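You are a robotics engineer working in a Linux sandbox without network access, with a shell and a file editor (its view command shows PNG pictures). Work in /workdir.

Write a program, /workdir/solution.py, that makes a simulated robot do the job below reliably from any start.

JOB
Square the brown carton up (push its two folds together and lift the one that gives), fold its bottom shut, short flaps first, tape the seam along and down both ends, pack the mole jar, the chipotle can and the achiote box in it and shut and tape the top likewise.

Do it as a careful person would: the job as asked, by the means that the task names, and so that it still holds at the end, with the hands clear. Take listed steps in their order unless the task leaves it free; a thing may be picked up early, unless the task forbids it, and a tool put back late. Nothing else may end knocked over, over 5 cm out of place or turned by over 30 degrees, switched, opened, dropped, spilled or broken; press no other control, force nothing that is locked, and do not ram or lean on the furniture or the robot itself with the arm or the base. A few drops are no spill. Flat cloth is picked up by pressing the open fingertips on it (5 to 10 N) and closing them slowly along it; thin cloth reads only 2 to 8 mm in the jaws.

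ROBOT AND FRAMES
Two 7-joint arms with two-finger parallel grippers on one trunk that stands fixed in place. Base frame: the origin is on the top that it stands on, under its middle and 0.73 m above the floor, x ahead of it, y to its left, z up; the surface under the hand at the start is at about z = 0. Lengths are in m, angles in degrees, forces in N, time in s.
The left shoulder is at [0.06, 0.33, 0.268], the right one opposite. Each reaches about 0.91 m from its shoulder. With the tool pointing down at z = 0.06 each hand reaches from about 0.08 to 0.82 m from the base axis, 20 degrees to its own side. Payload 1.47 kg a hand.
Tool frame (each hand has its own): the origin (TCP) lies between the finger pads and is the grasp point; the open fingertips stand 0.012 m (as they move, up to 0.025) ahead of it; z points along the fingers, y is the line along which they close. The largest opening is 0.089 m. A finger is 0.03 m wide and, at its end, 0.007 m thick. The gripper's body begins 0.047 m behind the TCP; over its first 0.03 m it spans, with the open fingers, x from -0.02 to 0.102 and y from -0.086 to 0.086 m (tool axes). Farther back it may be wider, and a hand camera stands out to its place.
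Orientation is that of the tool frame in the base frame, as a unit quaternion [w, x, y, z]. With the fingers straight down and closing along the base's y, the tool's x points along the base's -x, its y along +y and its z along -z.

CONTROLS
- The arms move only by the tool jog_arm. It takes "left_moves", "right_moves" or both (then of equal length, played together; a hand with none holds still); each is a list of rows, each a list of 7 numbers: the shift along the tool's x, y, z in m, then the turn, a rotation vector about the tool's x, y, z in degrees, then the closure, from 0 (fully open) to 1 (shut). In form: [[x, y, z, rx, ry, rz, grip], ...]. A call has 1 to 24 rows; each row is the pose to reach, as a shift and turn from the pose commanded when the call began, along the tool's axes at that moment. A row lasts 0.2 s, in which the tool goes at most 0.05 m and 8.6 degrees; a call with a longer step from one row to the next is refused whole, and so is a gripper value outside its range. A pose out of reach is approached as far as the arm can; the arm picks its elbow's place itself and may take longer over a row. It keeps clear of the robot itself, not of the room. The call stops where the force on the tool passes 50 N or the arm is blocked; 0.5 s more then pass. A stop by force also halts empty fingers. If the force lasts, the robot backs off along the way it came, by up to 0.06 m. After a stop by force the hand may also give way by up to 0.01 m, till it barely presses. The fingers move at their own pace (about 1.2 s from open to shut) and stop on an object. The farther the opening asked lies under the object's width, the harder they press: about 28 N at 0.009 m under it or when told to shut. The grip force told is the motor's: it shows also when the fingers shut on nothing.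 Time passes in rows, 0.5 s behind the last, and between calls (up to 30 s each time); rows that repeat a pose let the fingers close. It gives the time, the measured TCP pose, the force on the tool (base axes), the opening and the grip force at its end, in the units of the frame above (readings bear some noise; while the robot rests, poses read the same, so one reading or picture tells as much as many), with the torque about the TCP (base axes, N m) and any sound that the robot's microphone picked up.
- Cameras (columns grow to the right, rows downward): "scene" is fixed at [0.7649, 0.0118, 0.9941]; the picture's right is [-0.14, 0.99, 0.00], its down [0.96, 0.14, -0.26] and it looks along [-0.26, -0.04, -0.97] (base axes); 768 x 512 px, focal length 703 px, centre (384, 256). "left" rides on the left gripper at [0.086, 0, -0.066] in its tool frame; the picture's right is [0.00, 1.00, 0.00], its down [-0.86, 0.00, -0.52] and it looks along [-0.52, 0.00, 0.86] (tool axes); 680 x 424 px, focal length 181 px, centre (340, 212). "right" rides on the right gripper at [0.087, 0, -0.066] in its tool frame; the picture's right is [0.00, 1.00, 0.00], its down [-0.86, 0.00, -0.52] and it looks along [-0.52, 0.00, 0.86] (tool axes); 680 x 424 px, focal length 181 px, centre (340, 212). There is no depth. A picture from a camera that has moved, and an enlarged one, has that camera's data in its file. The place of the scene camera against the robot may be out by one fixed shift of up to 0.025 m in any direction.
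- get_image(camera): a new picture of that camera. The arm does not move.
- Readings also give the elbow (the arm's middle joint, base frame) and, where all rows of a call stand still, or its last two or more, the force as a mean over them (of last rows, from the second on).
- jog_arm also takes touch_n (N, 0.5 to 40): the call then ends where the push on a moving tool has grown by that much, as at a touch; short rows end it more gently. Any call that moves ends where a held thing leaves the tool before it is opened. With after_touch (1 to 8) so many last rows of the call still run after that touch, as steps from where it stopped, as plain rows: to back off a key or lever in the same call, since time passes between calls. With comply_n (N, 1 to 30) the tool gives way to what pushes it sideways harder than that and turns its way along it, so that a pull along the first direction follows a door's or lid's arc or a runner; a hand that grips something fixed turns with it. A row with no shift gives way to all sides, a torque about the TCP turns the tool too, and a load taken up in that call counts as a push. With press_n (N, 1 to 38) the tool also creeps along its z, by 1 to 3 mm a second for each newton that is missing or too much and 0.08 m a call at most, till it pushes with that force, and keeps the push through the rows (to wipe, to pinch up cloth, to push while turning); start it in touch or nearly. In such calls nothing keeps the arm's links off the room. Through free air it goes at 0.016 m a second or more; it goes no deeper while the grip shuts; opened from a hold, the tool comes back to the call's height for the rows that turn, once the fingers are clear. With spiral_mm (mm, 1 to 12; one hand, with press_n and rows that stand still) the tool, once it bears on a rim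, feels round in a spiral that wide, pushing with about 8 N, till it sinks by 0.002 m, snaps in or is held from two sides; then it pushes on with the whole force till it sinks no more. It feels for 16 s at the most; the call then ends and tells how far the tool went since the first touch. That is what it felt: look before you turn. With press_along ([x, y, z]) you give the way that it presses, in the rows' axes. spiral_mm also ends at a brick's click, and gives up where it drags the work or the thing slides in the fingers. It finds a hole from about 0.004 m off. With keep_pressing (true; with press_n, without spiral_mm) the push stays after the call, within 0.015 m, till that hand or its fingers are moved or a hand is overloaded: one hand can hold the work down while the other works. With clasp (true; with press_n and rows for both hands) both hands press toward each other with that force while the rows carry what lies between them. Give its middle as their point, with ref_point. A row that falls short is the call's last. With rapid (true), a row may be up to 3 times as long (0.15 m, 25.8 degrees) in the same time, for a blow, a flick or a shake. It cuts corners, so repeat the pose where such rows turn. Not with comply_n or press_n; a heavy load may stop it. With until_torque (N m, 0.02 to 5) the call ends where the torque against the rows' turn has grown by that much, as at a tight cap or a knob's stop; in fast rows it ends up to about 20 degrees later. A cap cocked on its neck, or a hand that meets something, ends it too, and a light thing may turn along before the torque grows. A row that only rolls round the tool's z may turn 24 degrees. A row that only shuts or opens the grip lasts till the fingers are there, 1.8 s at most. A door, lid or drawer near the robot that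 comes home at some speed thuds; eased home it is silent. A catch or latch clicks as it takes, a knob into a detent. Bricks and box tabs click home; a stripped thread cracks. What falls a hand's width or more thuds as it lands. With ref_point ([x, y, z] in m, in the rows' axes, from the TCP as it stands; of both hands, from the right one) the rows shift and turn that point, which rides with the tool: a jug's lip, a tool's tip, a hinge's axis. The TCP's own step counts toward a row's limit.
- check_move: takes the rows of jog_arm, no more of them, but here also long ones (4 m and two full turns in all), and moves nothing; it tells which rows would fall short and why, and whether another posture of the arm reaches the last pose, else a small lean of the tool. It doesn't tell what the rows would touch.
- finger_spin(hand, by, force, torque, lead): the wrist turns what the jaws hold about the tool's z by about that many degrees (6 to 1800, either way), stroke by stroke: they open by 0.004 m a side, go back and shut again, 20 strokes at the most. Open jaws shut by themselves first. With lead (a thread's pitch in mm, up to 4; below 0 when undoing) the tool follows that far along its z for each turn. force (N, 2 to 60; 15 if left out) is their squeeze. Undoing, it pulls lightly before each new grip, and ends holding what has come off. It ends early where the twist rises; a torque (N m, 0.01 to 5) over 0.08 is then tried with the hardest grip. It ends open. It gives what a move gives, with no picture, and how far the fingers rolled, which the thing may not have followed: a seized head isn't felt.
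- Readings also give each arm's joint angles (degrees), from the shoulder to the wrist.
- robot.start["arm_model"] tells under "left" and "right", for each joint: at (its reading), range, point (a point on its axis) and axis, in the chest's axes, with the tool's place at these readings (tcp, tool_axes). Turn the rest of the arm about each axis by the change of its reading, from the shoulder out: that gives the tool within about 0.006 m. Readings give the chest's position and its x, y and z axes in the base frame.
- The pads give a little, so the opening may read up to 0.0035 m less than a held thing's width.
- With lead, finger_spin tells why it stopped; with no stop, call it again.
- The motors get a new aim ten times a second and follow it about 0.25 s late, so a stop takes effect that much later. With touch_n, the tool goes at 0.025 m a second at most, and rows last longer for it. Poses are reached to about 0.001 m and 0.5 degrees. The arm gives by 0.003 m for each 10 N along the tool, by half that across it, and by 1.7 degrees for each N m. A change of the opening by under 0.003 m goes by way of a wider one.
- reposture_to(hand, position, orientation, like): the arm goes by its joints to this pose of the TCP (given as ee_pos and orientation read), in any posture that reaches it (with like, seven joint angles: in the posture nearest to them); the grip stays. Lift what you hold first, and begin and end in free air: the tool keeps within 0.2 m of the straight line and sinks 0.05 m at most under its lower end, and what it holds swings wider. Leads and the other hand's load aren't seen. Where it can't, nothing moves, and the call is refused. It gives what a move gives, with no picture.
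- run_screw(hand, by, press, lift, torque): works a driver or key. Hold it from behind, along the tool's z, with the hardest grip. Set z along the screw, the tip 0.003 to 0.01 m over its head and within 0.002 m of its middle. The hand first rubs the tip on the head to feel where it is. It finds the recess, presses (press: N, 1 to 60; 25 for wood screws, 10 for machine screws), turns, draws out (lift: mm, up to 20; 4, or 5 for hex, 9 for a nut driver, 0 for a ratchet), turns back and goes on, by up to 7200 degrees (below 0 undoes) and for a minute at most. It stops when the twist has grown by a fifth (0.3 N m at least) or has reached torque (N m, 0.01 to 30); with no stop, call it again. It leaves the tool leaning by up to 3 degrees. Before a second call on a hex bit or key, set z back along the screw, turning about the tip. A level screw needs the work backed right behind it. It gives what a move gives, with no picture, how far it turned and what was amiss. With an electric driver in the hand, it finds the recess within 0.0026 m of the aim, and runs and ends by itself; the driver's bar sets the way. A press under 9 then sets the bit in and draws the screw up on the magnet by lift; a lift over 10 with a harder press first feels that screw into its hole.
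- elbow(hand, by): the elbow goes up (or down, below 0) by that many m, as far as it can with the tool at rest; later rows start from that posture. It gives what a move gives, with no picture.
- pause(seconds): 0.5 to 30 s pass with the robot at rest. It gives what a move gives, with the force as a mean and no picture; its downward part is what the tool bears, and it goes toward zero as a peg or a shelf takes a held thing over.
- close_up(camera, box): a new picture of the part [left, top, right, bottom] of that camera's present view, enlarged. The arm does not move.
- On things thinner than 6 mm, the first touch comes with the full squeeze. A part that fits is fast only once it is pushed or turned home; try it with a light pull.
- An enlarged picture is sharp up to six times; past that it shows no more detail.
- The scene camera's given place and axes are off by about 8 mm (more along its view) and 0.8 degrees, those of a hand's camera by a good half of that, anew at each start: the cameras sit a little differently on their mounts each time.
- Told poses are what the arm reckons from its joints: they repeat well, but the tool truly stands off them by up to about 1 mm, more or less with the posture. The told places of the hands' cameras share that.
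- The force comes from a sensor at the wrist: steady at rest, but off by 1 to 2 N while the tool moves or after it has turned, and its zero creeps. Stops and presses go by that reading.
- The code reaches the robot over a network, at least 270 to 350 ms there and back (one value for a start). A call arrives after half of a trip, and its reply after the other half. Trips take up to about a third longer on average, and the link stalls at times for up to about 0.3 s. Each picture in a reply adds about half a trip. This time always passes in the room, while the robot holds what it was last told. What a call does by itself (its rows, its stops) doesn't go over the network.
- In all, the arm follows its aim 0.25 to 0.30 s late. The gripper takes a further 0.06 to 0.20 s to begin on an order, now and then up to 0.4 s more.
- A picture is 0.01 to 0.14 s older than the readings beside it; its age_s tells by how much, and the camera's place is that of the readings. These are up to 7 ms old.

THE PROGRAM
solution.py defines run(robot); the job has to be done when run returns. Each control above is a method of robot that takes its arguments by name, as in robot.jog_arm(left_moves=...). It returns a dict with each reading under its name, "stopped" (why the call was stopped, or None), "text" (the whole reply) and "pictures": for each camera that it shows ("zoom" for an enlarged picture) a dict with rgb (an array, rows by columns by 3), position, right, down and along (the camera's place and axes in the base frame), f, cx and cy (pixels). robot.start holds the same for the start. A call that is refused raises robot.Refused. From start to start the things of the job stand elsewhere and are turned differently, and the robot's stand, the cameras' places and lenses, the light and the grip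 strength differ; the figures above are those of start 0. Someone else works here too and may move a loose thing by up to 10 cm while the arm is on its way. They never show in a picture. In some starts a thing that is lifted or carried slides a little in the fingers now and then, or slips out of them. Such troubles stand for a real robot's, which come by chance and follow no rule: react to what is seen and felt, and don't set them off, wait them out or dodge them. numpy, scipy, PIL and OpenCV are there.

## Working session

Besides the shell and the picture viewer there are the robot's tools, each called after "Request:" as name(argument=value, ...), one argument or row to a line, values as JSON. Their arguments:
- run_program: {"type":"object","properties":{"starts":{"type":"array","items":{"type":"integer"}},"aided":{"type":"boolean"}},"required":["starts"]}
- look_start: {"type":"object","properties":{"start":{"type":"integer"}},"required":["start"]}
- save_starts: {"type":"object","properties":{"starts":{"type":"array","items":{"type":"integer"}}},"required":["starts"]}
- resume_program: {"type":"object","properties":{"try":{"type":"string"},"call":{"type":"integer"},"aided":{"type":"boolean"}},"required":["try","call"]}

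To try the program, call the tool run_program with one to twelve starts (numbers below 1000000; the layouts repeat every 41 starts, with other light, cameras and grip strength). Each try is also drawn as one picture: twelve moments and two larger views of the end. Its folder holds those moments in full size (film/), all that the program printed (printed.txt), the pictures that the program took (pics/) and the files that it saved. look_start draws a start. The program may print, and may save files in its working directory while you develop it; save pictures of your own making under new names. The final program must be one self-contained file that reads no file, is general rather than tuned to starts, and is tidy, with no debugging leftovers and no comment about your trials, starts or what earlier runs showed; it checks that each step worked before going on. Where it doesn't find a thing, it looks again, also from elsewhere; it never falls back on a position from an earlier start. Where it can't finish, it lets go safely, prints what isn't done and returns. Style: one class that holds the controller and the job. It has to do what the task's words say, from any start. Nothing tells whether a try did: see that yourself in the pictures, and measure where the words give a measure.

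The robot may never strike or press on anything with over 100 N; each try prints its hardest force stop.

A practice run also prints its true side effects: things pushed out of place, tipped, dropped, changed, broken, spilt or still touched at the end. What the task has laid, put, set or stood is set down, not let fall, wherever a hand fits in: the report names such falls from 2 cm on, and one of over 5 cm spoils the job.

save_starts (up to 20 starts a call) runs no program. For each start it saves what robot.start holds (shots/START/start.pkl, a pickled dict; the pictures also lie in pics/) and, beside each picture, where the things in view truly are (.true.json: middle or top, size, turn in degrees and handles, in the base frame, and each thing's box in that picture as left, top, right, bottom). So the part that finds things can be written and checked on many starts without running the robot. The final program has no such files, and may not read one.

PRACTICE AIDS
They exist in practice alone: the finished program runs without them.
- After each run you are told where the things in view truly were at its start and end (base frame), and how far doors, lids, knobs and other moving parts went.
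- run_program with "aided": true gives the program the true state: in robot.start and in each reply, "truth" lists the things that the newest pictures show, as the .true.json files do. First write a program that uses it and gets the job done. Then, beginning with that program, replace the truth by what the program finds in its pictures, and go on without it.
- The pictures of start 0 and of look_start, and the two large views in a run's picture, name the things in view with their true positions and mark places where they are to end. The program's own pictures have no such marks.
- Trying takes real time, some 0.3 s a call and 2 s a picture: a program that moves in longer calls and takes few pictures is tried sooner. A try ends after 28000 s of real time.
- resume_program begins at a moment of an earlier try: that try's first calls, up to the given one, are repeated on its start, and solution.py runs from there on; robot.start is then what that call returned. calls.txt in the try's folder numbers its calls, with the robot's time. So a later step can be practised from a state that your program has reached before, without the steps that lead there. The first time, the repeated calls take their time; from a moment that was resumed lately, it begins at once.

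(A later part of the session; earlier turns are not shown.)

```bash
cd /workdir && sed -n 150,300p src/b_sight.py; cat dev/dry.py | head -120; ls runs | tail -14
```

```text
        b = np.concatenate([np.roll(low, 1, 2), np.roll(high, 1, 2), high], 2)[..., None, :]
        top, bottom = (f(a[..., 1], (1, 2)).clip(0, len(self.seen)) for f in (np.min, np.max))
        v = (top + (bottom - top) * np.float32((np.arange(rows) + 0.5) / rows))[:, None]
        t = (v[:, None] - a[..., 1]) / (b[..., 1] - a[..., 1] + 1e-6)
        u, cut = a[..., 0] + t * (b[..., 0] - a[..., 0]), (t >= 0) & (t <= 1)
        left = np.where(cut, u, 1e4).min(2)
        right, left = np.sort(np.maximum(np.where(cut, u, -1e4).max(2), left), 1), np.sort(left, 1)
        left[:, 1:] = np.maximum(left[:, 1:], right[:, :-1])
        sums = ndimage.map_coordinates(self.sums[key], [[v + 1 + 0 * left] * 2, [left + 0.5, right + 0.5]], order=1, mode="nearest")
        middle = prisms.reshape(n, -1, 3)[:n if rough else 1].mean(1) - self.place
        scale = np.maximum(middle @ self.axes[:, 2], 0) ** 3 / norm(middle) / self.focus ** 2 if small else 1.5e-6
        return (sums[1] - sums[0]).sum(1).mean(1) * (bottom - top)[:, 0] * scale


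def likeness(views, shape, poses, rough=False):
    small = np.ptp(shape[0][0][..., 0]) < 0.2
    return sum(view.trust * weight * view.cover(placed(prism, poses), colour, rough, small)
               for view in views for prism, colour, weight in shape)


def fit(views, shape, guess, spread):
    """The pose near a guess in which a shape suits the views best, and its score."""
    rng, mean, cov = np.random.default_rng(0), np.array(guess, float), np.diag(np.square(spread))
    for _ in range(11):
        poses = np.vstack([mean, rng.multivariate_normal(mean, cov, 30 * len(mean))])
        best = poses[np.argsort(-likeness(views, shape, poses))[:4 * len(mean)]]
        cov = 0.2 * cov + 0.8 * (best - mean).T @ (best - mean) / len(best)
        mean = best.mean(0)
    return mean, likeness(views, shape, mean[None])[0]


def search(views, shape, xs, ys, turns, *more):
    """The best pose over ranges (from, to, step)."""
    ranges = (xs, ys, turns, *more)
    poses = np.stack(np.meshgrid(*(np.arange(*r) for r in ranges)), -1).reshape(-1, len(ranges))
    scores = np.concatenate([likeness(views, shape, part, True) for part in np.array_split(poses, len(poses) // 2000 + 1)])
    step, found = vec(*(r[2] for r in ranges)), []
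    for _ in range(4):
        guess = poses[scores.argmax()]
        found.append(fit(views, shape, guess, 0.7 * step))
        scores[(np.abs(poses - guess) < 1.5 * step).all(1)] = -1
        if scores.max() < 0.4 * found[0][1]:
            break
    return max(found, key=lambda f: f[1])[0]


def quality(views, shape, pose):
    """How well the seen parts of a shape are filled with its colours: 1 at best, 0 if too little of it is seen."""
    points = placed(shape[0][0], pose).reshape(-1, 3)
    if sum(np.isfinite(view.sample((points[:, None] + points) / 2)).mean() for view in views) < 0.6:
        return 0.0
    seen = [(prism, "seen", abs(weight) if colour == "grey" else weight)
            for prism, colour, weight in shape if colour != "tinted" or weight > 0]
    return likeness(views, shape, pose[None])[0] / (likeness(views, seen, pose[None])[0] + 1e-9)


def around(pose, reach, step, turn=0, turn_step=10):
    """Search ranges about a pose."""
    return [(middle - half, middle + half + 1e-6, by)
            for middle, half, by in zip(pose, (reach, reach, turn), (step, step, turn_step))]


def mesh(xs, ys, z):
    return np.stack(np.meshgrid(np.arange(*xs), np.arange(*ys), [z]), -1).reshape(-1, 3)


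def calibrate(views, pose):
    """Finds the flat carton's pose and the cameras' errors together, from its edges in all the views."""
    half, marks = (LONG + SHORT) / 2, []
    edges = [(vec(0, s * TUBE, 0), s * Y, X * np.linspace(-0.01, 0.19, 12)[:, None], 0.004, 0.014) for s in (-1, 1)]
    for s, low, high in ((-1, 0, 0.008), (1, 0.006, 0.014)):
        edges += [(vec(s * (half - 0.003), side * 0.093, 0), s * X, Y * np.linspace(-0.03, 0.03, 5)[:, None], low, high)
                  for side in (-1, 1)]
    for view in views:
        rough, brown = fit([view], SHAPES["flat"], pose, (0.015, 0.015, 2))[0], view.colour("brown")
        for middle, out, along, low, high in edges:
            for spot in middle + along:
                line = view.project(placed(spot + (low + high) / 2 * UP + out * np.linspace(-0.016, 0.016, 65)[:, None], rough))[0]
                values = view.read(brown, line)
                if view.read(view.seen, line).min() > 0.9 and values[:8].mean() > 0.8 and values[-8:].mean() < -0.7:
                    inside = ((values - values[-8:].mean()) / (1 - values[-8:].mean())).sum() - 0.5
                    pixel = [np.interp(inside, np.arange(65), line[:, k]) for k in (0, 1)]
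                    ends = [[spot + z * UP + 0.01 * k * np.cross(UP, out) for k in (-1, 1)] for z in (low, high)]
                    marks.append((view, pixel, ends))
    cameras = list({id(v.camera): v.camera for v in views}.values())
    groups = [(v, [c is v.camera for c in cameras].index(True), *(np.array([m[k] for m in marks if m[0] is v]) for k in (1, 2)))
              for v in views]
    doubt = np.array([[0.003] * 3 + [0.005] * 3 if c.trust == 1 else [0.015] * 3 + [0.01] * 3 for c in cameras])

    def misfit(x):
        errors, out = x[3:].reshape(-1, 6) * doubt, [x[3:] / 2] * 4
        for view, k, pixels, ends in groups:
            if len(pixels):
                ends = view.project(placed(ends, pose + x[:3] * (0.01, 0.01, 1)), errors[k])[0]
                way, off = unit(ends[:, :, 1] - ends[:, :, 0]), pixels[:, None] - ends[:, :, 0]
                out.append((way[..., 0] * off[..., 1] - way[..., 1] * off[..., 0]).min(1) / 1.2)
        return np.concatenate(out)

    result = optimize.least_squares(misfit, np.zeros(3 + doubt.size), loss="soft_l1")
    if len(marks) > 40 and np.percentile(np.abs(result.fun[-len(marks):]), 90) < 2:
        for camera, error in zip(cameras, result.x[3:].reshape(-1, 6) * doubt):
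            camera.error = error
        return pose + result.x[:3] * (0.01, 0.01, 1)
    return pose


# ---------------------------------------------------------------- the job

PARTED = "held thing"  # a stop with these words also comes when fingers that pressed on something come off it
GUN_GRIP = 0.045  # the fingers take the handle this far from its middle, toward the roll
# How far the hand may lean toward the handle's end, best first. For taping, a lean keeps the wrist high over the leaflet.
TAPING_TILTS, CARRYING = (18, 14, 10, 5, 0, -6, -12, -17), [(tilt, False) for tilt in (0, -6, -12, -24, 10)]
ROLLER, ROLLER_RADIUS = vec(-0.191, -0.033, 0.008), 0.012  # in the frame of the tool that holds the gun
TRIES = 5  # at each step
# Headings of the carton's seam that suit each piece of work, best first.
TIPPING, TAPING, PACKING = (95, 105, 85, 115, 75), (95, 102, 109, 116, 123), (105, 95, 115, 85, 125, 75)
ROOMY = 0.6  # a mark at which a way is good enough
ROLLS = (10, 0, 20, -10, 32, -22, 45, -35)  # how far a hand may lean toward the robot, best first
STYLES = [(roll, lean) for lean in (0, 20) for roll in ROLLS]  # likewise for a clasp, with more lean to the side
# How the goods are gripped: the TCP's height, its place from their middle toward the camera, and the tool's lean.
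GRASPS = {"mole jar": (0.052, 0.006, 17), "chipotle can": (0.048, 0.006, 17), "achiote box": (0.034, 0.002, 8)}
WIDTHS = {"tape gun": 0.022, **{name: size[1] for name, size in GOODS.items()}}
# Balls round each thing, in the frame of the tool that holds it.
LOADS = {"tape gun": [(-.188, -.034, .008, .03), (-.084, .026, .008, .058), (-.14, -.025, .008, .03),
                      (.1, 0, .008, .02), (.06, 0, .008, .02), (-.04, 0, .008, .03)],
         "mole jar": [(0, 0, .015, .042)], "chipotle can": [(0, 0, .022, .036)],
         "achiote box": [(-.02, 0, .013, .028), (.02, 0, .013, .028)]}
"""Dry run of all steps in the kinematic mock: python3 dev/dry.py START [first last]; sensor checks are ignored."""
import os; os.environ['OMP_NUM_THREADS']=os.environ['OPENBLAS_NUM_THREADS']='1'
import sys,glob,re,time,os,pickle,traceback,numpy as np
sys.path.insert(0,'/workdir/dev'); sys.path.insert(0,'/workdir')
from mock import Mock
np.set_printoptions(precision=3, suppress=True, linewidth=160)
def load():
    src=''
    for f in sorted(glob.glob('/workdir/%s/*.py'%os.environ.get('SRC','src'))):
        s=open(f).read()
        if os.path.basename(f)[0]>='e':
            s=s.replace('raise Trouble(','(')
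            s=''.join(l for l in s.splitlines(True) if '# DEV' not in l or 'DRY' in l)
        src+=s
    ns={}; f='/tmp/dry_src_%d.py'%(os.getpid()%50); open(f,'w').write(src); exec(compile(src,f,'exec'),ns); return ns
def true(ns,s):
    import tab
    vec,rot,UP=ns['vec'],ns['rot'],ns['UP']; T=tab.truth(s); o={}
    i=T['brown carton inside']; o['carton']=vec(*(i['top']+rot(UP,i['yaw']-90)@vec(-.045,.085,0))[:2],i['yaw'])
    t=T['carton leaflet']; o['leaflet']=vec(*(t['centre']+rot(UP,t['yaw']-90)@vec(.096,0,0))[:2],t['yaw']-90)
    if 'red tape gun' in T: g=T['red tape gun']; o['tape gun']=vec(*(g['centre']+rot(UP,g['yaw'])@vec(-.092,-.017,0))[:2],g['yaw'])
    if 'aluminum tray' in T: g=T['aluminum tray']; o['tray']=vec(*g['centre'][:2],g['yaw']+90)
    for n in ns['GOODS']:
        if n in T: o[n]=vec(*T[n]['centre'][:2],T[n]['yaw'])
    o.setdefault('tape gun',vec(*{30:(.812,-.444,186),16:(.71,-.364,185),18:(.688,-.432,170),7:(.713,-.509,161),8:(.649,-.47,160),4:(.636,-.414,196),5:(.676,-.427,157)}.get(s,(o['carton'][0]+.08,-.46,180))))
    j,c,b=ns['GOODS']; o.setdefault(c,o.get('tray',vec(.4,.3,0)))
    if j not in o: o[j]=2*o[c]-o[b]
    if b not in o: o[b]=vec(*(2*o[c]-o[j])[:2],o['tray'][2]+90)
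    return o
def make(start):
    ns=load()
    class Dry(ns['Packer']):
        def report(s,*a): pass
        def show(s,*a): pass
        def trouble(s,*a): pass
        def survey(s):
            if os.environ.get('SEE'): return ns['Packer'].survey(s)
            for n,p in true(ns,start).items(): s.note(n,p)
            s.fence(); s.stand_back(); s.facing=ns['rot'](ns['UP'],45*(start==17)); s.free=(-.6,.46); s.fence((.09,.02)); s.table_end=(s.pose['carton']@s.facing)[0]+.04
        def find(s,name,cameras=None): return []
        def press(s,*a,**k): return True
        def check_strip(s,*a,**k): s.new_strip=False
        def seen_inside(s,name): return np.zeros(3)
        def check_held(s): pass
        def handle_width(s): return 70.
        def squeeze(s): s.sq=getattr(s,'sq',0)+5; return s.sq
        def force(s,h): return np.array([0,0,10.*s.holding_down*(h=='left')])
        def width(s,h): return 0
    d=Dry(Mock(ns,start)); return ns,d
def record(d):
    m=d.robot; rec=[]
    def wrap(f):
        def g(**k):
            q0=m.q['right'][0].copy(); c0=m.cmd['right']; r=f(**k); q1=m.q['right'][0]
            if 'right' in d.held and 'roll' not in [x.name for x in traceback.extract_stack()]:
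                from scipy.spatial.transform import Rotation as Rot
                if 'hand' in k: rows=list(zip(*m.arm['right'].pose(np.linspace(q0,q1,int(3+np.abs(q1-q0).max()/10))[1:])))
                else: rows=[(c0[0]+c0[1]@x[:3],c0[1]@Rot.from_rotvec(x[3:6],degrees=True).as_matrix()) for x in k.get('right_moves',[])]
                rec.extend(rows+rows[-1:]*4)
            return r
        return g
    m.jog_arm=wrap(m.jog_arm); m.reposture_to=wrap(m.reposture_to); return rec
def risk(d,rec):
    up=np.mean([R[2,2]>-.8 for _,R in rec])*.2*len(rec)
    if not os.environ.get('RISK'): return ' <%.0f>'%up
    import dropsim; rng=np.random.default_rng(0); N=int(os.environ['RISK'])
    E=np.array([dropsim.drop(rec,k,d.deck(),d.pose['carton'],d.pose['tape gun'][0]+.12,rng) for k in np.linspace(8,len(rec)-18,N)])
    return ' <%.0f: %.0f%%>'%(up,100*np.mean(E[:,2]<-.02))
def one(a):
    import io,contextlib
    start,last=a; ns,d=make(start); T=time.process_time(); out=''; S={}; rec=record(d)
    for k,(text,f) in enumerate(d.steps()[:last+1]):
        buf=io.StringIO(); bad=False; m=d.robot; del rec[:]
        S[k]=pickle.loads(pickle.dumps(({a:b for a,b in d.__dict__.items() if a not in ('robot','reply','arm')},m.q,m.g,m.cmd)))
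        with contextlib.redirect_stdout(buf):
          for d.failures in range(3 if k>1 else 1):
            try: f(); bad=False; break
            except ns['Trouble'] as e: print('TROUBLE',e,[x.name for x in traceback.extract_tb(e.__traceback__)][1:6]); bad=True; d.attempt('back off',d.back_off)
        buf=io.StringIO(''.join(l for l in buf.getvalue().splitlines(True) if not re.match('no glide|reach 0.[2-4]',l)))
        if rec and not bad: out+=risk(d,rec)
        if buf.getvalue(): out+='\n   [%d] '%k+buf.getvalue().strip().replace('\n','; ')
        if k in (3,7,14,18): out+=' (%.2f %.2f %.0f)'%tuple(d.pose['carton']%(9,9,180)-(0,9*(d.pose['carton'][1]<0),0))
        if bad: break
    if 'SRC' not in os.environ: pickle.dump(S,open('/workdir/dev/drystates/drystate_%d.pkl'%start,'wb'))
    return re.sub(r'(?<=\d)\.(?=[ \]])','',re.sub(r'(?<=\S) +',' ','%d: cpu %.0f'%(start,time.process_time()-T)+out))
if __name__=='__main__':
    from multiprocessing import Pool
    last=int(sys.argv[2]) if len(sys.argv)>2 else 99
    starts=range(41) if sys.argv[1]=='all' else [int(a) for a in sys.argv[1].split(',')]
    for o in Pool(2).imap(one,[(s,last) for s in starts]): print(o,flush=True)
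068_start772990
068_start868120
069_start4117
069_start4143
069_start4145
069_start4149
069_start4154
069_start4158
069_start4161
069_start4167
069_start4171
069_start4199
069_start4240
069_start4281
```

```bash
cd /workdir && sed -n 1,60p src/b_sight.py; grep -n "def poke" -A16 src/a_geom.py; ls runs/069_start4158; cat runs/069_start4158/out.txt | head -50; for s in 4117 4199 4240 4281; do echo == $s; grep -v "^$" runs/069_start$s/out.txt | head -30 | cut -c1-160; done
```

```text
# ------------------------------------------------------------------ sight

LONG, SHORT, WALL, FLAP, CARD = 0.24, 0.17, 0.101, 0.086, 0.004  # the carton's panels
END, FLANK = LONG / 2 + CARD, SHORT / 2 + CARD  # from its middle to the outer faces of its walls
SWEEP = np.hypot(END, FLANK)  # from its middle to its corners
TUBE = WALL / 2 + FLAP  # from its middle to the rim of its open flaps
TALL, LOW = WALL + FLAP + CARD / 2, WALL + CARD  # its height with one side open and with both shut
HUB = vec(0.129, 0.026, 0)  # middle of the tape roll, from the middle of the gun's handle
GOODS = {"mole jar": (0.054, 0.054, 0.068), "chipotle can": (0.056, 0.056, 0.046), "achiote box": (0.085, 0.045, 0.03)}


def slab(length, width, low, high, at=(0, 0, 0)):
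    """A prism: its lower and its upper corners."""
    ring = [(x * length / 2, y * width / 2) for x, y in ((1, 1), (-1, 1), (-1, -1), (1, -1))]
    return np.array([[(x, y, z) for x, y in ring] for z in (low, high)]) + at


def drum(radius, low, high, at=(0, 0, 0)):
    return np.array([[(1.02 * radius * cos(a), 1.02 * radius * sin(a), z) for a in range(0, 360, 30)] for z in (low, high)]) + at


def sides(height):
    """The two long walls of a standing carton, with their flaps up to this height."""
    return [slab(2 * END - CARD, CARD, 0, height, s * (FLANK - CARD / 2) * Y) for s in (-1, 1)]


def as_it_lies(prism, lie):
    """A part of the tape gun when the gun lies in one of the ways that it may have fallen."""
    roll, pitch, height = LIES[lie]
    return (prism - 0.029 * UP) @ (rot(Y, -pitch) @ rot(X, roll)).T + height * UP


# The gun's roll and pitch, and the height of its handle.
LIES = {"tape gun": (0, 0, 0.029), "upside down": (180, 4.5, 0.02), "on edge": (-90, 20.6, 0.032)}
HANDLE = slab(0.128, 0.022, 0.013, 0.045, (0.002, 0, 0))
REELS = drum(0.053, 0.005, 0.053, HUB), drum(0.013, 0.005, 0.053, (0.233, -0.034, 0))  # the tape roll and the roller
SLEEVE = np.array(sides(2 * TUBE) + [slab(CARD, 2 * FLANK - CARD, CARD, 2 * TUBE - CARD, s * (END - CARD / 2) * X) for s in (-1, 1)])
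LEAFLET_LEAN = rot(Y, -25.4)
# What things look like: prisms, each with the colour that fills it and a weight. A carton's x runs along its seam.
SHAPES = {
    "flat": [(slab(LONG + SHORT - 0.005, 2 * TUBE, 0.003, 0.011), "brown", 1)],
    "lying tube": [(SLEEVE[..., [0, 2, 1]] + (0, -TUBE, FLANK), "brown", 1)],
    "lying": [(slab(2 * END, TALL, 0, 2 * FLANK), "brown", 1)],
    "tube": [(SLEEVE, "brown", 1)],
    "tall trough": [(np.array(sides(2 * TUBE) + [slab(2 * END, 2 * FLANK, 0, TALL - CARD)]), "brown", 1)],
    "low trough": [(np.array(sides(TALL) + [slab(2 * END, 2 * FLANK, 0, LOW - CARD)]), "brown", 1)],
    "tall": [(slab(2 * END, 2 * FLANK, 0, TALL), "brown", 1)],
    "open": [(np.array([*(SLEEVE - (2 * TUBE - TALL) * UP).clip((-1, -1, 0)), slab(LONG, SHORT, 0, 0.072)]), "brown", 1)],
    "low": [(slab(2 * END, 2 * FLANK, 0, LOW), "brown", 1)],
    "tape gun": [(drum(0.037, 0.053, 0.055, HUB), "red", 1), (HANDLE, "red", 1)],
    **{lie: [(as_it_lies(HANDLE, lie), "some red", 1), *((as_it_lies(part, lie), "tape", 0.6) for part in parts)]
       for lie, parts in (("upside down", [REELS[0][:, 1:6] - 0.01 * Y]), ("on edge", REELS))},
    "mole jar": [(drum(0.027, 0.013, 0.072), "dark", 1), (drum(0.027, 0.06, 0.072), "dark", -1),
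                 (drum(0.026, 0.071, 0.072), "gold", 1.5)],
    "chipotle can": [(drum(0.028, 0.009, 0.05), "dark", 1), (drum(0.028, 0.044, 0.05), "dark", -1),
                     (drum(0.028, 0.048, 0.05), "grey", 0.3)],
    "achiote box": [(slab(0.085, 0.045, 0.004, 0.034), "grey", -0.5), (slab(0.085, 0.045, 0.004, 0.034), "yellow", 0.5)],
    "tray": [(slab(0.299, 0.149, 0.011, 0.012), "line", 1), (slab(0.284, 0.134, 0.011, 0.012), "line", -1)],
136:def poke(point, out, lean, grip=1.0, turn=np.eye(3), edge=0.0):
137-    """The tool pose with the fingertips at a point, leaning out to the side that its camera is on.
138-
139-    With edge, the point lies that far from the middle of the tips toward the camera."""
140-    R = turn @ frame(-UP * cos(lean) - out * sin(lean), out)
141-    return point - R @ vec(edge, 0, fingertip(grip)[1]), R, grip
142-
143-
144-def moved(pose, by, grip=None):
145-    return pose[0] + by, pose[1], pose[2] if grip is None else grip
146-
147-
148-class Arm:
149-    """Kinematics of one arm, for many postures (n, 7) at once."""
150-
151-    def __init__(self, model, chest):
152-        self.at, self.range = np.array(model["at"]), np.array(model["range"]).T
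calls.txt
film
film.png
log.pkl
look_105.pkl
look_108.pkl
look_113.pkl
look_127.pkl
look_13.pkl
look_133.pkl
look_154.pkl
look_38.pkl
look_41.pkl
look_46.pkl
look_60.pkl
look_63.pkl
look_68.pkl
look_8.pkl
look_82.pkl
look_85.pkl
look_90.pkl
out.txt
pics
printed.txt
solution.py
start.pkl
state_0.pkl
state_1.pkl
== 0 find the things call 0 t=0
 see carton 0.447 0.246 155 q0.91 
 see leaflet 0.252 0.107 50 q0.23 
swing right [ 14.   3.   8. 102.  -0.  76. -69.] [ 24.1   2.8  -3.2 101.4   0.4  76.1 -69.4] None
 see carton 0.452 0.250 156 q0.93 err 4 1 0.0
 see carton 0.449 0.247 156 q-2.20 err 1 -2 0.2
 see leaflet 0.265 0.106 47 q0.21 
 see gun 0.747 0.104 232 q0.79 err 0 -4 1.5
 see box 0.170 0.462 143 q0.51 err -1 -2 -1.9
 see can 0.232 0.537 210 q0.63 err 0 0 0.0
 see jar 0.292 0.611 201 q0.52 err 0 -0 0.0
 see tray 0.233 0.535 230 q0.37 
== 1 square the carton call 8 t=15
room 0.018863221873577182
drag [0. 0. 0.] 0.010863221873577182
 see carton 0.449 0.248 156 q0.97 err 1 0 -0.3
 see carton 0.448 0.245 151 q0.96 err 2 -1 1.2
reach 0.37 left leaflet gap 0.028 ball 1 slack 12 haste 9 [  26.  -46.  -32.  159.  163.  -44. -109.]
reach -9.0 right no posture
Trying to square the carton: the right arm has no room to work.
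TROUBLE 38 raise_walls>approach>reach
 see carton 0.443 0.247 150 86.0 q0.94 
room 0.018863221873577182
drag [0. 0. 0.] 0.010863221873577182
 see carton 0.446 0.247 151 q0.97 err 0 0 0.7
 see carton 0.445 0.244 146 q0.96 err 2 -1 0.7
reach 0.36 left leaflet gap 0.036 ball 1 slack 12 haste 9 [ 105.  -63.  -86.   98.  138.  -83. -163.]
reach -9.0 right no posture
Trying to square the carton: the right arm has no room to work.
TROUBLE 60 raise_walls>approach>reach
 see carton 0.441 0.246 145 86.0 q0.93 
room 0.012589889259235848
drag [0. 0. 0.] 0.010229602587601555
 see carton 0.443 0.245 145 q0.97 err 0 0 0.2
 see carton 0.442 0.244 142 q0.96 err 2 -1 0.7
reach -9.0 right no posture
Trying to square the carton: the right arm has no room to work.
TROUBLE 82 raise_walls>approach>reach
 see carton 0.439 0.246 141 86.0 q0.92 
room 0.00886322187357718
drag [ 0.02   0.015 -8.   ] 0.014081135098350378
 see carton 0.441 0.245 141 q0.97 err 1 0 0.1
 see carton 0.443 0.246 140 q0.95 err 2 -1 1.1
reach -9.0 right no posture
Trying to square the carton: the right arm has no room to work.
TROUBLE 105 raise_walls>approach>reach
 see carton 0.440 0.248 139 86.0 q0.93 
room 0.00886322187357718
drag [0. 0. 0.] 0.010863221873577182
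 see carton 0.443 0.247 139 q0.97 err 1 1 0.4
== 4117
== 0 find the things call 0 t=0
 see carton 0.446 0.251 156 q0.90 
 see leaflet 0.277 0.124 43 q0.12 
swing right [ 14.   3.   8. 108.  -1.  70. -68.] [ 24.2   2.6  -2.8 107.8  -0.2  69.6 -68.5] None
route [-87. -15.  -1. 121.  -0.  74.  92.] [ 69.   0. -48. 115.   0.  65.  21.] [0.045 0.062] 123 122
Trying to find the things: there is no free way for the left arm.
TROUBLE 2 stand_back>reach>route>route>route>route
 see carton 0.457 0.251 155 q0.91 
 see leaflet 0.282 0.138 49 q0.16 
route [-87. -15.  -1. 121.  -0.  74.  92.] [ 58. -34. -35. 127. -34.  60.  35.] [0.045 0.053] 154 114
Trying to find the things: there is no free way for the left arm.
TROUBLE 6 stand_back>reach>route>route>route>route
 see carton 0.456 0.255 155 q0.90 
 see leaflet 0.282 0.137 49 q0.16 
route [-87. -15.  -1. 121.  -0.  74.  92.] [ 55. -12. -17. 109. -22.  62.  44.] [0.045 0.048] 172 121
Trying to find the things: there is no free way for the left arm.
TROUBLE 10 stand_back>reach>route>route>route>route
 see carton 0.455 0.253 156 q0.89 
 see leaflet 0.283 0.138 48 q0.15 
route [-87. -15.  -1. 121.  -0.  74.  92.] [ 55. -21. -25. 128. -28.  51.  43.] [0.045 0.047] 137 126
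Trying to find the things: there is no free way for the left arm.
TROUBLE 14 stand_back>reach>route>route>route>route
 see carton 0.456 0.255 155 q0.91 
 see leaflet 0.282 0.136 48 q0.16 
 see carton 0.450 0.256 154 q0.87 err 2 7 -1.5
 see carton 0.447 0.245 156 q-1.28 err -0 -4 0.1
 see leaflet 0.263 0.109 47 q0.24 
 see gun 0.747 0.102 232 q0.67 
 see box 0.167 0.464 144 q0.87 err -4 -0 -1.3
 see can 0.243 0.206 220 q0.27 err 11 -331 0.0
== 4199
== 0 find the things call 0 t=0
 see carton 0.448 0.250 -25 q0.92 
 see leaflet 0.258 0.105 49 q0.24 
swing right [ 15.   3.   7. 102.  -1.  75. -68.] [ 25.    3.   -3.6 102.2   0.2  74.8 -68.6] None
 see carton 0.443 0.244 155 q0.89 err -4 -4 -0.8
 see carton 0.446 0.248 155 q-2.06 err -1 -1 -0.3
 see leaflet 0.261 0.109 46 q0.20 
 see gun 0.746 0.103 231 q0.76 err -1 -5 0.8
 see box 0.170 0.468 145 q0.85 err -1 4 -0.5
 see can 0.234 0.539 122 q0.63 err 2 2 0.0
 see jar 0.294 0.611 115 q0.66 err 2 0 0.0
 see tray 0.242 0.530 52 q0.33 
== 1 square the carton call 10 t=17
room 0.018863221873577182
drag [ 0.02  0.   -8.  ] 0.014066157920417849
 see carton 0.446 0.247 156 q0.98 err -1 -1 -0.4
 see carton 0.453 0.248 151 q0.96 err -1 0 -0.3
reach 0.28 left leaflet gap 0.023 ball 1 slack 10 haste 9 [ 105.  -61.  -89.   97.  141.  -81. -165.]
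reach -9.0 right no posture
Trying to square the carton: the right arm has no room to work.
TROUBLE 34 raise_walls>approach>reach
 see carton 0.450 0.250 150 86.0 q0.93 
room 0.018863221873577182
drag [0. 0. 0.] 0.010863221873577182
 see carton 0.453 0.248 150 q0.98 err -1 0 -0.9
 see carton 0.451 0.248 144 q0.96 err -1 -1 0.2
reach -9.0 right no posture
Trying to square the carton: the right arm has no room to work.
TROUBLE 57 raise_walls>approach>reach
 see carton 0.447 0.251 144 86.0 q0.93 
== 4240
== 0 find the things call 0 t=0
 see carton 0.444 0.249 155 q0.92 
 see leaflet 0.260 0.107 47 q0.23 
 see carton 0.449 0.245 156 q0.88 err 2 -4 0.3
 see carton 0.448 0.250 156 q-2.87 err 1 1 0.1
 see leaflet 0.263 0.109 46 q0.20 
 see gun 0.746 0.108 232 q0.79 err -1 0 2.0
 see box 0.170 0.468 144 q0.86 err -1 4 -1.0
 see can 0.232 0.541 213 q0.67 err 0 4 0.0
 see jar 0.292 0.614 254 q0.53 err 0 3 0.0
 see tray 0.233 0.539 231 q0.46 
== 1 square the carton call 10 t=17
room 0.018863221873577182
drag [ 0.     0.015 -8.   ] 0.01447620373601269
 see carton 0.446 0.249 156 q0.97 err -1 1 -0.1
 see carton 0.438 0.251 148 q0.93 err -0 1 0.7
reach 0.33 left leaflet gap 0.033 ball 1 slack 11 haste 10 [ 42. -34. -60. 170. 136. -18. -98.]
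reach -9.0 right no posture
Trying to square the carton: the right arm has no room to work.
TROUBLE 31 raise_walls>approach>reach
 see carton 0.436 0.253 147 86.0 q0.88 
room 0.018863221873577182
drag [0. 0. 0.] 0.010863221873577182
 see carton 0.437 0.251 147 q0.97 err -1 1 0.5
 see carton 0.435 0.250 143 q0.92 err 0 3 -0.2
reach -9.0 right no posture
Trying to square the carton: the right arm has no room to work.
TROUBLE 53 raise_walls>approach>reach
 see carton 0.432 0.253 142 86.0 q0.88 
room 0.00886322187357718
== 4281
== 0 find the things call 0 t=0
 see carton 0.454 0.247 156 q0.91 
 see leaflet 0.267 0.110 48 q0.21 
swing left [ 46.  -0. -25. 115.  -0.  65.  21.] [ 34.1  -0.1 -12.9 115.1  -0.1  64.8  21.3] None
 see carton 0.447 0.248 155 q0.94 err -0 -1 -0.6
 see carton 0.447 0.249 156 q-2.26 err -0 1 0.2
 see leaflet 0.262 0.109 46 q0.23 
 see gun 0.745 0.108 232 q0.71 err -2 -0 2.0
 see box 0.168 0.468 144 q0.74 err -3 4 -1.3
 see can 0.232 0.538 172 q0.65 err 0 1 0.0
 see jar 0.293 0.611 202 q0.65 err 1 -0 0.0
 see tray 0.231 0.538 231 q0.46 
== 1 square the carton call 8 t=15
room 0.018863221873577182
drag [ 0.02  0.   -8.  ] 0.014620218241144789
 see carton 0.445 0.250 156 q0.98 err -2 2 -0.1
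 see carton 0.450 0.250 151 q0.95 err -1 1 0.2
reach 0.22 left leaflet gap 0.041 ball 1 slack 9 haste 12 [ 43. -32. -51. 172. 131. -15. -80.]
reach -9.0 right no posture
Trying to square the carton: the right arm has no room to work.
TROUBLE 31 raise_walls>approach>reach
 see carton 0.449 0.250 151 86.0 q0.91 
room 0.018863221873577182
drag [ 0.     0.015 -8.   ] 0.014790425041806193
 see carton 0.449 0.250 151 q0.97 err -3 1 0.4
 see carton 0.438 0.251 141 q0.96 err -1 2 0.1
reach -9.0 right no posture
Trying to square the carton: the right arm has no room to work.
TROUBLE 62 raise_walls>approach>reach
 see carton 0.437 0.252 141 86.0 q0.92 
```

View /workdir/runs/069_start4240/film.png

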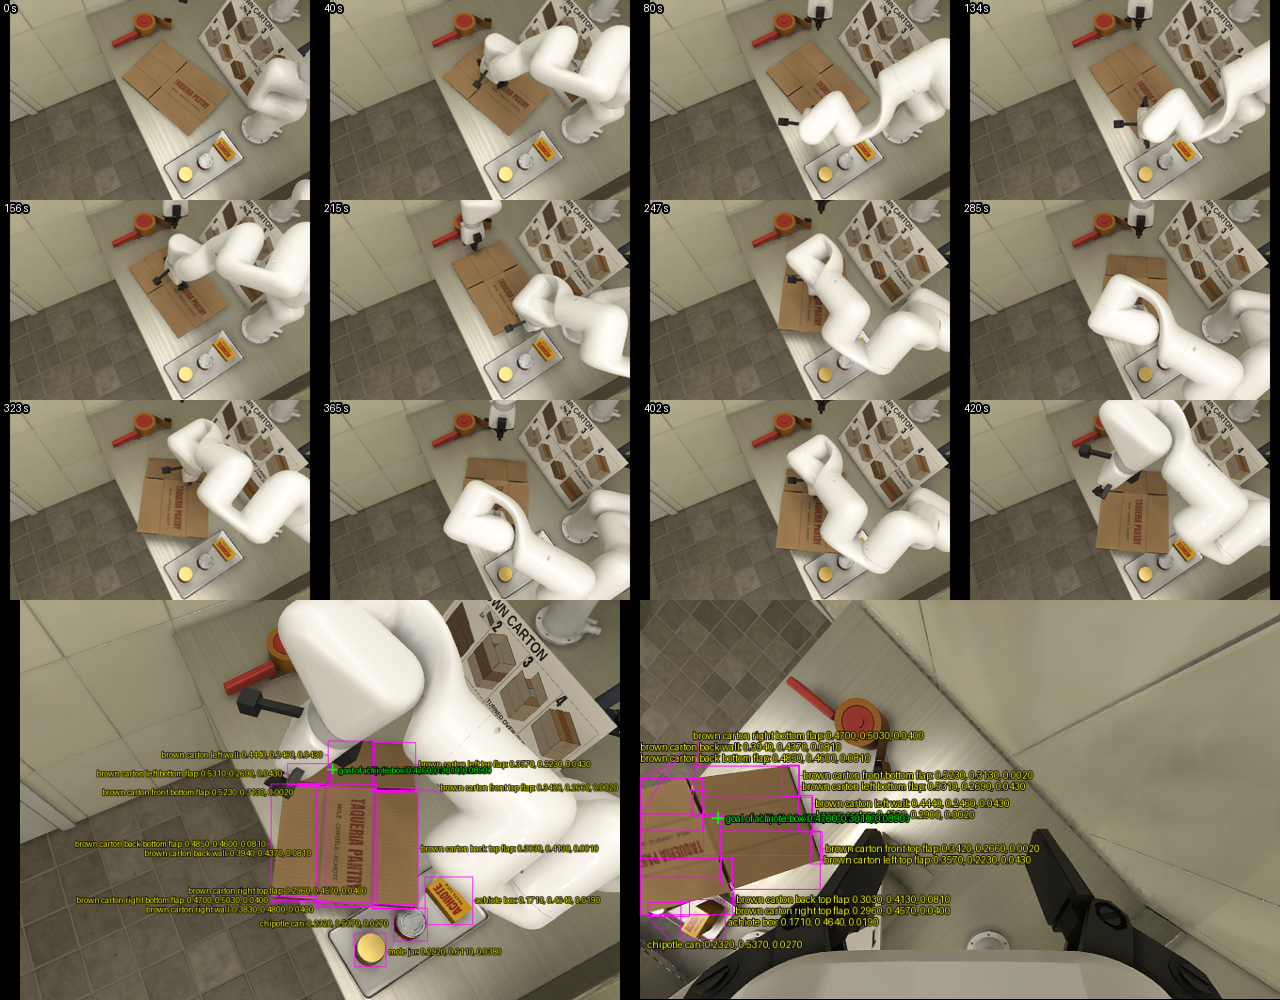

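```bash
cd /workdir && grep -v "^$" runs/069_start4240/out.txt | sed -n 30,90p | cut -c1-170; grep -v "^$" runs/069_start4281/out.txt | sed -n 30,70p | cut -c1-170; cat dev/drystate.py; nproc
```

```text
room 0.00886322187357718
drag [0. 0. 0.] 0.010863221873577182
 see carton 0.435 0.250 143 q0.97 err -0 3 -0.5
 see carton 0.431 0.250 138 q0.92 err 1 3 -0.1
 see carton 0.432 0.248 138 q0.95 err 0 0 0.1
  pushed 6.5  F [-21.8  20.3   1.9] [ 22.3 -19.4   0.2]
  up 87.3  F [-0.8  1.7  2.2] [ 1.8 -2.9  1.9]
  press 90.9  F [-2.   1.   9.7] [ 1.7 -3.   1.9]
halt in row 6 (left hand): the held thing left the tool; the commanded pose is now the measured o
  bent 26.3  F [-0.   0.1  0.4] [-0.1 -0.4  0. ]
  back 26.3  F [0.  0.3 0. ] [-0.1 -0.5 -0.4]
 see carton 0.431 0.294 105 59.0 q0.85 err -2 3 0.7
Trying to square the carton: the carton does not stay square.
TROUBLE 104 
 see carton 0.431 0.294 105 58.0 q0.86 err -2 3 0.7
 see carton 0.433 0.293 105 60.0 q0.89 err -1 2 0.7
  up 27.2  F [ 0.1  0.  -0.2] [0.6 0.3 0.8]
  press 27.2  F [ 0.2 -0.2 -0.1] [0.9 0.7 0.4]
  bent 27.2  F [ 0.1 -0.2 -0.1] [0.4 0.8 0.1]
  back 27.2  F [-0.2 -0.1 -0.3] [0.5 0.4 0.3]
 see carton 0.429 0.307 104 61.0 q0.86 err 1 1 -0.3
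Trying to square the carton: the carton does not stay square.
TROUBLE 132 
 see carton 0.429 0.307 104 60.0 q0.86 err 1 1 -0.3
place 0.39 [  0.43    0.303 105.   ]
reach 0.33 left leaflet gap 0.098 ball 0 slack 11 haste 4 [  84.  -59.  -79.  102.  143.  -84. -157.]
 see carton 0.428 0.309 104 60.0 q0.91 err -1 4 0.0
  up 28.0  F [ 0.2 -0.1  0.3] [0.3 0.2 1.4]
  press 28.0  F [0.  0.  0.4] [0.  1.  2.1]
  bent 26.5  F [ 0.  -0.1  0. ] [0.  0.4 0.1]
  back 26.5  F [-0.1 -0.3 -0.1] [0.3 0.1 0.4]
 see carton 0.412 0.364 104 62.0 q0.84 err -1 1 -1.1
Trying to square the carton: the carton does not stay square.
TROUBLE 160 
Not done: square the carton; stand it bottom up; set the carton straight to shut its bottom; fold the short bottom flaps; fold the long bottom flaps; tape the first half 
 see carton 0.437 0.252 141 86.0 q0.92 
room 0.00886322187357718
drag [0. 0. 0.] 0.010863221873577182
 see carton 0.438 0.251 141 q0.97 err -2 3 -0.5
 see carton 0.437 0.249 137 q0.97 err -0 0 0.6
 see carton 0.438 0.249 136 q0.97 err -0 1 -0.1
  pushed 6.4  F [-21.8  19.8   1.5] [ 21.2 -19.3  -0.2]
  up 90.1  F [-1.6  0.9  2.9] [ 0.2 -1.9 -2.2]
  press 92.8  F [-2.2  0.3 10.2] [ 0.3 -1.8 -2.1]
halt in row 16 (left hand): the force on the tool passed its limit at 76 N (the readings are from
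  bent 135.0  F [-0.7  1.6  6.3] [-0.  -0.4 -0.2]
halt in row 4 (left hand): the force on the tool passed its limit at 71 N (the readings are from 
  back 135.0  F [-2.1  1.3  7.1] [-0.4 -0.2  0. ]
 see carton 0.494 0.252 115 -21.0 q0.84 err -0 0 -0.3
Trying to square the carton: the carton does not stay square.
TROUBLE 120 
 see carton 0.483 0.279 115 -3.0 q0.85 err 1 2 -0.3
 see carton 0.483 0.278 116 -2.0 q0.90 err 1 1 0.8
  up 88.5  F [0.  0.  0.8] [ 0.7 -0.7 -0.1]
  press 89.7  F [-1.1  0.   6.9] [ 0.3 -0.9 -0.4]
halt in row 21 (left hand): the force on the tool passed its limit at 71 N (the readings are from
  bent 135.0  F [-0.2 -0.1  5.8] [ 0.1 -0.2 -0. ]
halt in row 4 (left hand): the force on the tool passed its limit at 59 N (the readings are from 
  back 135.0  F [-0.9  0.3  5.2] [ 0.2 -0.2 -0.4]
 see carton 0.492 0.264 115 -21.0 q0.85 err 0 4 -0.2
Trying to square the carton: the carton does not stay square.
TROUBLE 149 
 see carton 0.480 0.284 115 -3.0 q0.87 err -1 -1 0.7
place 0.38 [  0.423   0.296 115.   ]
 see carton 0.482 0.284 115 -3.0 q0.88 err 0 -0 0.3
  up 90.4  F [ 0.4 -0.4 -0.6] [ 1.4 -1.3  3.3]
  press 91.1  F [-1.8 -0.7  8.5] [ 1.7 -0.4  3.2]
halt in row 21 (left hand): the force on the tool passed its limit at 69 N (the readings are from
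  bent 135.0  F [-0.2 -1.3  4.9] [ 0.3  0.  -0.1]
halt in row 3 (left hand): the force on the tool passed its limit at 81 N (the readings are from 
  back 135.0 Rt=2 F [-2.   0.7  7.3] [ 0.   0.1 -0.1]
 see carton 0.487 0.271 114 -21.0 q0.88 err -0 2 0.9
Trying to square the carton: the carton does not stay square.
TROUBLE 178 
Not done: square the carton; stand it bottom up; set the carton straight to shut its bottom; fold the short bottom flaps; fold the long bottom flaps; tape the first half 
import sys; sys.path.insert(0,'/workdir/dev')
from dry import *
def at(start,k):
    ns,d=make(start); S=pickle.load(open('/workdir/dev/drystates/drystate_%d.pkl'%start,'rb'))[k]
    d.__dict__.update(S[0]); d.robot.q,d.robot.g,d.robot.cmd=S[1:]; d.reply=d.robot.rep(); return ns,d
2
```

```bash
cd /workdir && sed -n 60,72p src/b_sight.py; cat dev/ed.py; grep -l "^drag" runs/0[4-6]*/out.txt 2>/dev/null | sed 's/.*start//; s#/out.txt##' | awk '{print $1, $1%41}' | tr '\n' ';'; echo; grep -h -A3 "^drag" runs/0[4-6][0-8]*/out.txt | head -30; grep -n "see gun" runs/069_start4154/out.txt | tail -30
```

```text
    "tray": [(slab(0.299, 0.149, 0.011, 0.012), "line", 1), (slab(0.284, 0.134, 0.011, 0.012), "line", -1)],
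    "leaflet": [(slab(0.001, width, z - half, z + half, (0, y, 0)) @ LEAFLET_LEAN.T, "tinted", weight)
                for z in (0.075, 0.218) for y in (0.05, -0.05, 0.15, -0.15)
                for width, half, weight in ((0.086, 0.036, 2), (0.104, 0.065, -1))]}
# How each colour is told from redness, yellowness and lightness, all against the carton's brown: 1 is sure, -1 is not.
COLOURS = {
    "brown": lambda r, y, l: np.minimum((r + 0.5 * y + 0.16) / 0.1, (r + 0.14) / 0.06).clip(-1, 1) * (r < 0.62) * (y < 0.45),
    "red": lambda r, y, l: (r - 0.5 * y - 0.42) / 0.25,
    "some red": lambda r, y, l: COLOURS["red"](r, y, l).clip(-0.15),
    "tape": lambda r, y, l: np.minimum((r + y - 0.25) / 0.15, (r - 0.02) / 0.06).clip(-0.3),
    "dark": lambda r, y, l: np.minimum.reduce([(r + 0.05) / 0.1, (0.4 - y) / 0.15, (-0.35 - l) / 0.3]),
    "gold": lambda r, y, l: np.minimum.reduce([(y - r - 0.06) / 0.07, (0.12 - r) / 0.07, (0.5 - y) / 0.12]),
    "yellow": lambda r, y, l: np.maximum((r + y - 0.15) / 0.25, np.minimum(  # in glare it is only light, and not grey
def sub(p,*pairs):
    p='/workdir/src/'+p.replace('.py','')+'.py' if '/' not in p else p; s=open(p).read()
    for a,b in zip(pairs[::2],pairs[1::2]):
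        assert s.count(a)==1,(p,s.count(a),a)
        s=s.replace(a,b)
    open(p,'w').write(s)
def cut(p,a,b,new):
    p='/workdir/src/'+p.replace('.py','')+'.py' if '/' not in p else p; s=open(p).read(); i=s.index(a); j=s.index(b,i) if b else len(s); open(p,'w').write(s[:i]+new+s[j:])
3 3;4 4;5 5;0 0;10 10;11 11;7 7;13 13;15 15;18 18;30 30;30 30;19 19;20 20;21 21;31 31;39 39;345292 31;240996 39;479539 3;737560 11;852189 4;13 13;31 31;4100 0;4103 3;4110 10;4115 15;4120 20;4121 21;4145 4;4158 17;4199 17;4240 17;4281 17;
drag [ 0.02 -0.03  8.  ] 0.013873889609387718
 see carton 0.498 0.004 85 q0.96 err -1 1 -0.3
 see carton 0.516 -0.022 89 q0.96 err 0 -1 -0.1
  pushed 6.5  F [-0.1 22.3  1.3] [ -1.8 -23.8   4.8]
--
drag [0.02 0.   0.  ] 0.015945647745618925
 see carton 0.568 -0.094 64 q0.98 err 4 0 -0.7
 see carton 0.581 -0.098 65 q0.97 err 2 -2 -0.4
  pushed 2.0  F [ 8.8 18.7  0.5] [-10.3 -21.4   8.6]
--
drag [ 0.02 -0.03  0.  ] 0.00886322187357718
 see carton 0.553 -0.020 93 q0.98 err 0 2 0.2
 see carton 0.571 -0.048 94 q0.96 err 1 -2 0.1
  pushed 6.1  F [-2.8 21.5  1.3] [  1.8 -22.    0.1]
--
drag [ 0.02 -0.03 -8.  ] 0.00886322187357718
 see carton 0.538 -0.111 83 q0.97 err 1 2 -0.0
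 see carton 0.556 -0.136 79 q0.97 err 1 0 0.2
  pushed 6.4  F [ 3.1 22.   1.2] [ -5.1 -23.2   3.6]
--
drag [0.02 0.   0.  ] 0.00886322187357718
 see carton 0.533 -0.120 75 q0.97 err 1 -0 -0.4
 see carton 0.552 -0.123 75 q0.98 err 1 -1 -0.1
  pushed 6.5  F [ 5.4 21.4  1. ] [ -4.5 -23.2   1.8]
--
drag [-0.04 -0.03 -8.  ] 0.013981514105756099
 see carton 0.622 -0.112 78 q0.98 err 1 1 -0.2
 see carton 0.591 -0.137 76 q0.95 err 0 -1 -0.1
 see carton 0.590 -0.138 75 q0.95 err -0 -2 -0.4
--
8: see gun 0.688 -0.439 189 q0.86 err 1 2 1.0
47: see gun 0.687 -0.440 188 q0.82 err -0 1 0.4
51: see gun 0.694 -0.429 188 q0.76 
54: see gun 0.693 -0.428 189 q0.82 err -1 0 0.5
67: see gun 0.761 -0.330 26 q-0.11 err -5 -6 10.2
68: see gun 0.769 -0.337 222 q0.52 err 3 -13 25.8
69: see gun 0.768 -0.326 197 q0.55 err 2 -2 0.6
70: see gun 0.761 -0.323 369 q0.33 err -5 1 -7.1
74: see gun 0.760 -0.330 385 q-0.15 err -6 -6 9.3
75: see gun 0.766 -0.336 217 q0.53 err 0 -12 20.5
76: see gun 0.767 -0.325 197 q0.58 err 1 -1 1.0
77: see gun 0.761 -0.323 9 q0.32 err -5 1 -7.0
81: see gun 0.761 -0.329 24 q-0.20 err -5 -5 8.2
82: see gun 0.765 -0.334 212 q0.51 err -1 -10 15.6
83: see gun 0.766 -0.324 -163 q0.57 err 0 -0 0.9
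84: see gun 0.760 -0.323 9 q0.33 err -6 1 -7.0
```

```bash
cd /workdir && grep -n "LEAST_QUALITY" src/*.py; python3 - <<'E'
import glob,re,numpy as np
Q=[]
for f in sorted(glob.glob('runs/06[0-9]*/out.txt')):
    L=open(f).read().splitlines()
    for i,l in enumerate(L):
        m=re.match(r' see gun \S+ \S+ (\S+) q(\S+)',l)
        if m and not L[i-1].startswith(' see gun'): Q.append((float(m[2]),f[5:-8],i+1,l))
q=np.array([a[0] for a in Q]); print(len(q),np.histogram(q,np.arange(-.3,1.01,.05)))
for a in sorted(Q):
    if .15<a[0]<.55: print(a)
E
sed -n 60,100p runs/069_start4154/out.txt
```

```text
src/b_sight.py:77:LEAST_QUALITY = {"carton": 0.55, "tape gun": 0.3, "leaflet": 0.08, "tray": 0.06}
src/d_find.py:47:            if quality(views, SHAPES[form], pose) > LEAST_QUALITY.get(name if name == "carton" else form, 0.15):
211 (array([ 1,  1,  4,  2,  0,  0, 10,  0,  0,  0,  0,  0,  0,  0,  0,  1,  2,
        8,  8, 19, 40, 49, 47, 11,  0,  0]), array([-3.00000000e-01, -2.50000000e-01, -2.00000000e-01, -1.50000000e-01,
       -1.00000000e-01, -5.00000000e-02, -5.55111512e-17,  5.00000000e-02,
        1.00000000e-01,  1.50000000e-01,  2.00000000e-01,  2.50000000e-01,
        3.00000000e-01,  3.50000000e-01,  4.00000000e-01,  4.50000000e-01,
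        5.00000000e-01,  5.50000000e-01,  6.00000000e-01,  6.50000000e-01,
        7.00000000e-01,  7.50000000e-01,  8.00000000e-01,  8.50000000e-01,
        9.00000000e-01,  9.50000000e-01,  1.00000000e+00]))
(0.45, '069_start4143', 99, ' see gun 0.679 -0.342 167 q0.45 ')
(0.51, '069_start4145', 52, ' see gun 0.674 -0.247 212 q0.51 err 0 -2 0.2')
(0.54, '069_start4143', 197, ' see gun 0.714 -0.267 203 q0.54 err -1 -2 0.3')
halt in row 3 (left hand): the held thing left the tool; the commanded pose is now the measured o
roll [ 0.1 -1.   7.9] 5
roll [ 0.3 -0.8  8. ] 7
no glide right
Trying to tape the first half of the bottom seam: the tape gun has slipped from the fingers.
TROUBLE 193 return_gun>put_back>set_down>reach>swing>check_held
swing left [ 25. -10.   8. 108. -15.  60.  39.] [ 17.1  -4.3  -1.1 121.9  48.6  57.   84.3] stopped (right hand): the held thing left the tool; the commanded pose is now the measured one
 see gun 0.761 -0.330 26 q-0.11 err -5 -6 10.2
 see gun 0.769 -0.337 222 q0.52 err 3 -13 25.8
 see gun 0.768 -0.326 197 q0.55 err 2 -2 0.6
 see gun 0.761 -0.323 369 q0.33 err -5 1 -7.1
reach -9.0 right no posture
Trying to tape the first half of the bottom seam: the right arm has no room to work.
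TROUBLE 205 return_gun>right_the_gun>approach>reach
 see gun 0.760 -0.330 385 q-0.15 err -6 -6 9.3
 see gun 0.766 -0.336 217 q0.53 err 0 -12 20.5
 see gun 0.767 -0.325 197 q0.58 err 1 -1 1.0
 see gun 0.761 -0.323 9 q0.32 err -5 1 -7.0
reach -9.0 right no posture
Trying to tape the first half of the bottom seam: the right arm has no room to work.
TROUBLE 215 return_gun>right_the_gun>approach>reach
 see gun 0.761 -0.329 24 q-0.20 err -5 -5 8.2
 see gun 0.765 -0.334 212 q0.51 err -1 -10 15.6
 see gun 0.766 -0.324 -163 q0.57 err 0 -0 0.9
 see gun 0.760 -0.323 9 q0.33 err -6 1 -7.0
reach -9.0 right no posture
Trying to tape the first half of the bottom seam: the right arm has no room to work.
TROUBLE 225 return_gun>right_the_gun>approach>reach
Not done: tape the first half of the bottom seam; turn the carton round; tape the second half of the bottom seam; lay it on its side; stand it upright; pack the mole jar; pack the chipotle can; pack the achiote box; set the carton straight to shut its top; fold the short top flaps; fold the long top flaps; tape the first half of the top seam; turn the carton round; tape the second half of the top seam; take the hands away.
```

```bash
cd /workdir && ls runs/069_start4154/ | tr '\n' ' '; cat src/*dev* 2>/dev/null | head -80; ls src dev; cat build.py; cat go.sh
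```

```text
calls.txt film film.png log.pkl look_120.pkl look_137.pkl look_14.pkl look_142.pkl look_154.pkl look_159.pkl look_164.pkl look_201.pkl look_205.pkl look_211.pkl look_215.pkl look_221.pkl look_225.pkl look_36.pkl look_43.pkl look_54.pkl look_66.pkl look_8.pkl look_84.pkl look_99.pkl out.txt pics printed.txt solution.py start.pkl state_0.pkl state_1.pkl state_2.pkl state_3.pkl state_4.pkl state_5.pkl state_6.pkl dev:
__pycache__
cartest.py
common.py
dropsim.py
dry.py
dry17.py
drystate.py
drystates
ed.py
exp_drop.py
exp_flip.py
exp_fold.py
exp_long.py
exp_square.py
exp_stand.py
exp_tape.py
frame17.py
goodtest.py
gunlog.py
gunpath.py
gunpics.py
gunview.py
harness.py
ikcmp.py
inhand.py
leftlog.py
lib.py
lietest.py
lint.py
lk.py
mock.py
overlay.py
probe.py
raiselog.py
refind.py
relook.py
riskview.py
rolls.py
study.py
swings.py
tapeview.py
tiltstudy.py
verify.py
vtest.py
why.py

src:
a_geom.py
b_sight.py
c_motion.py
d_find.py
e_job.py
f_pack.py
"""build.py [exp.py]: dev solution = src/*.py + dev harness + experiment; 'final' strips DEV lines."""
import glob,sys,re
src=''.join(open(f).read() for f in sorted(glob.glob('/workdir/src/*.py')))
if sys.argv[1]=='final':
    src=''.join(l for l in src.splitlines(True) if '# DEV' not in l)
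else:
    src+=open('/workdir/dev/harness.py').read()+open(sys.argv[1]).read()
open('/workdir/solution.py','w').write(src)
compile(src,'solution.py','exec')
#!/bin/bash
# go.sh first last [run]   -> dev solution playing these steps (from the run's state)
cd /workdir; if [ -z "$3" ]; then S=None; else S="('$3',$1)"; fi
printf "def run(robot):\n    Dev(robot,$S).play($1,$2)\n" > exp.py; python3 build.py exp.py
```

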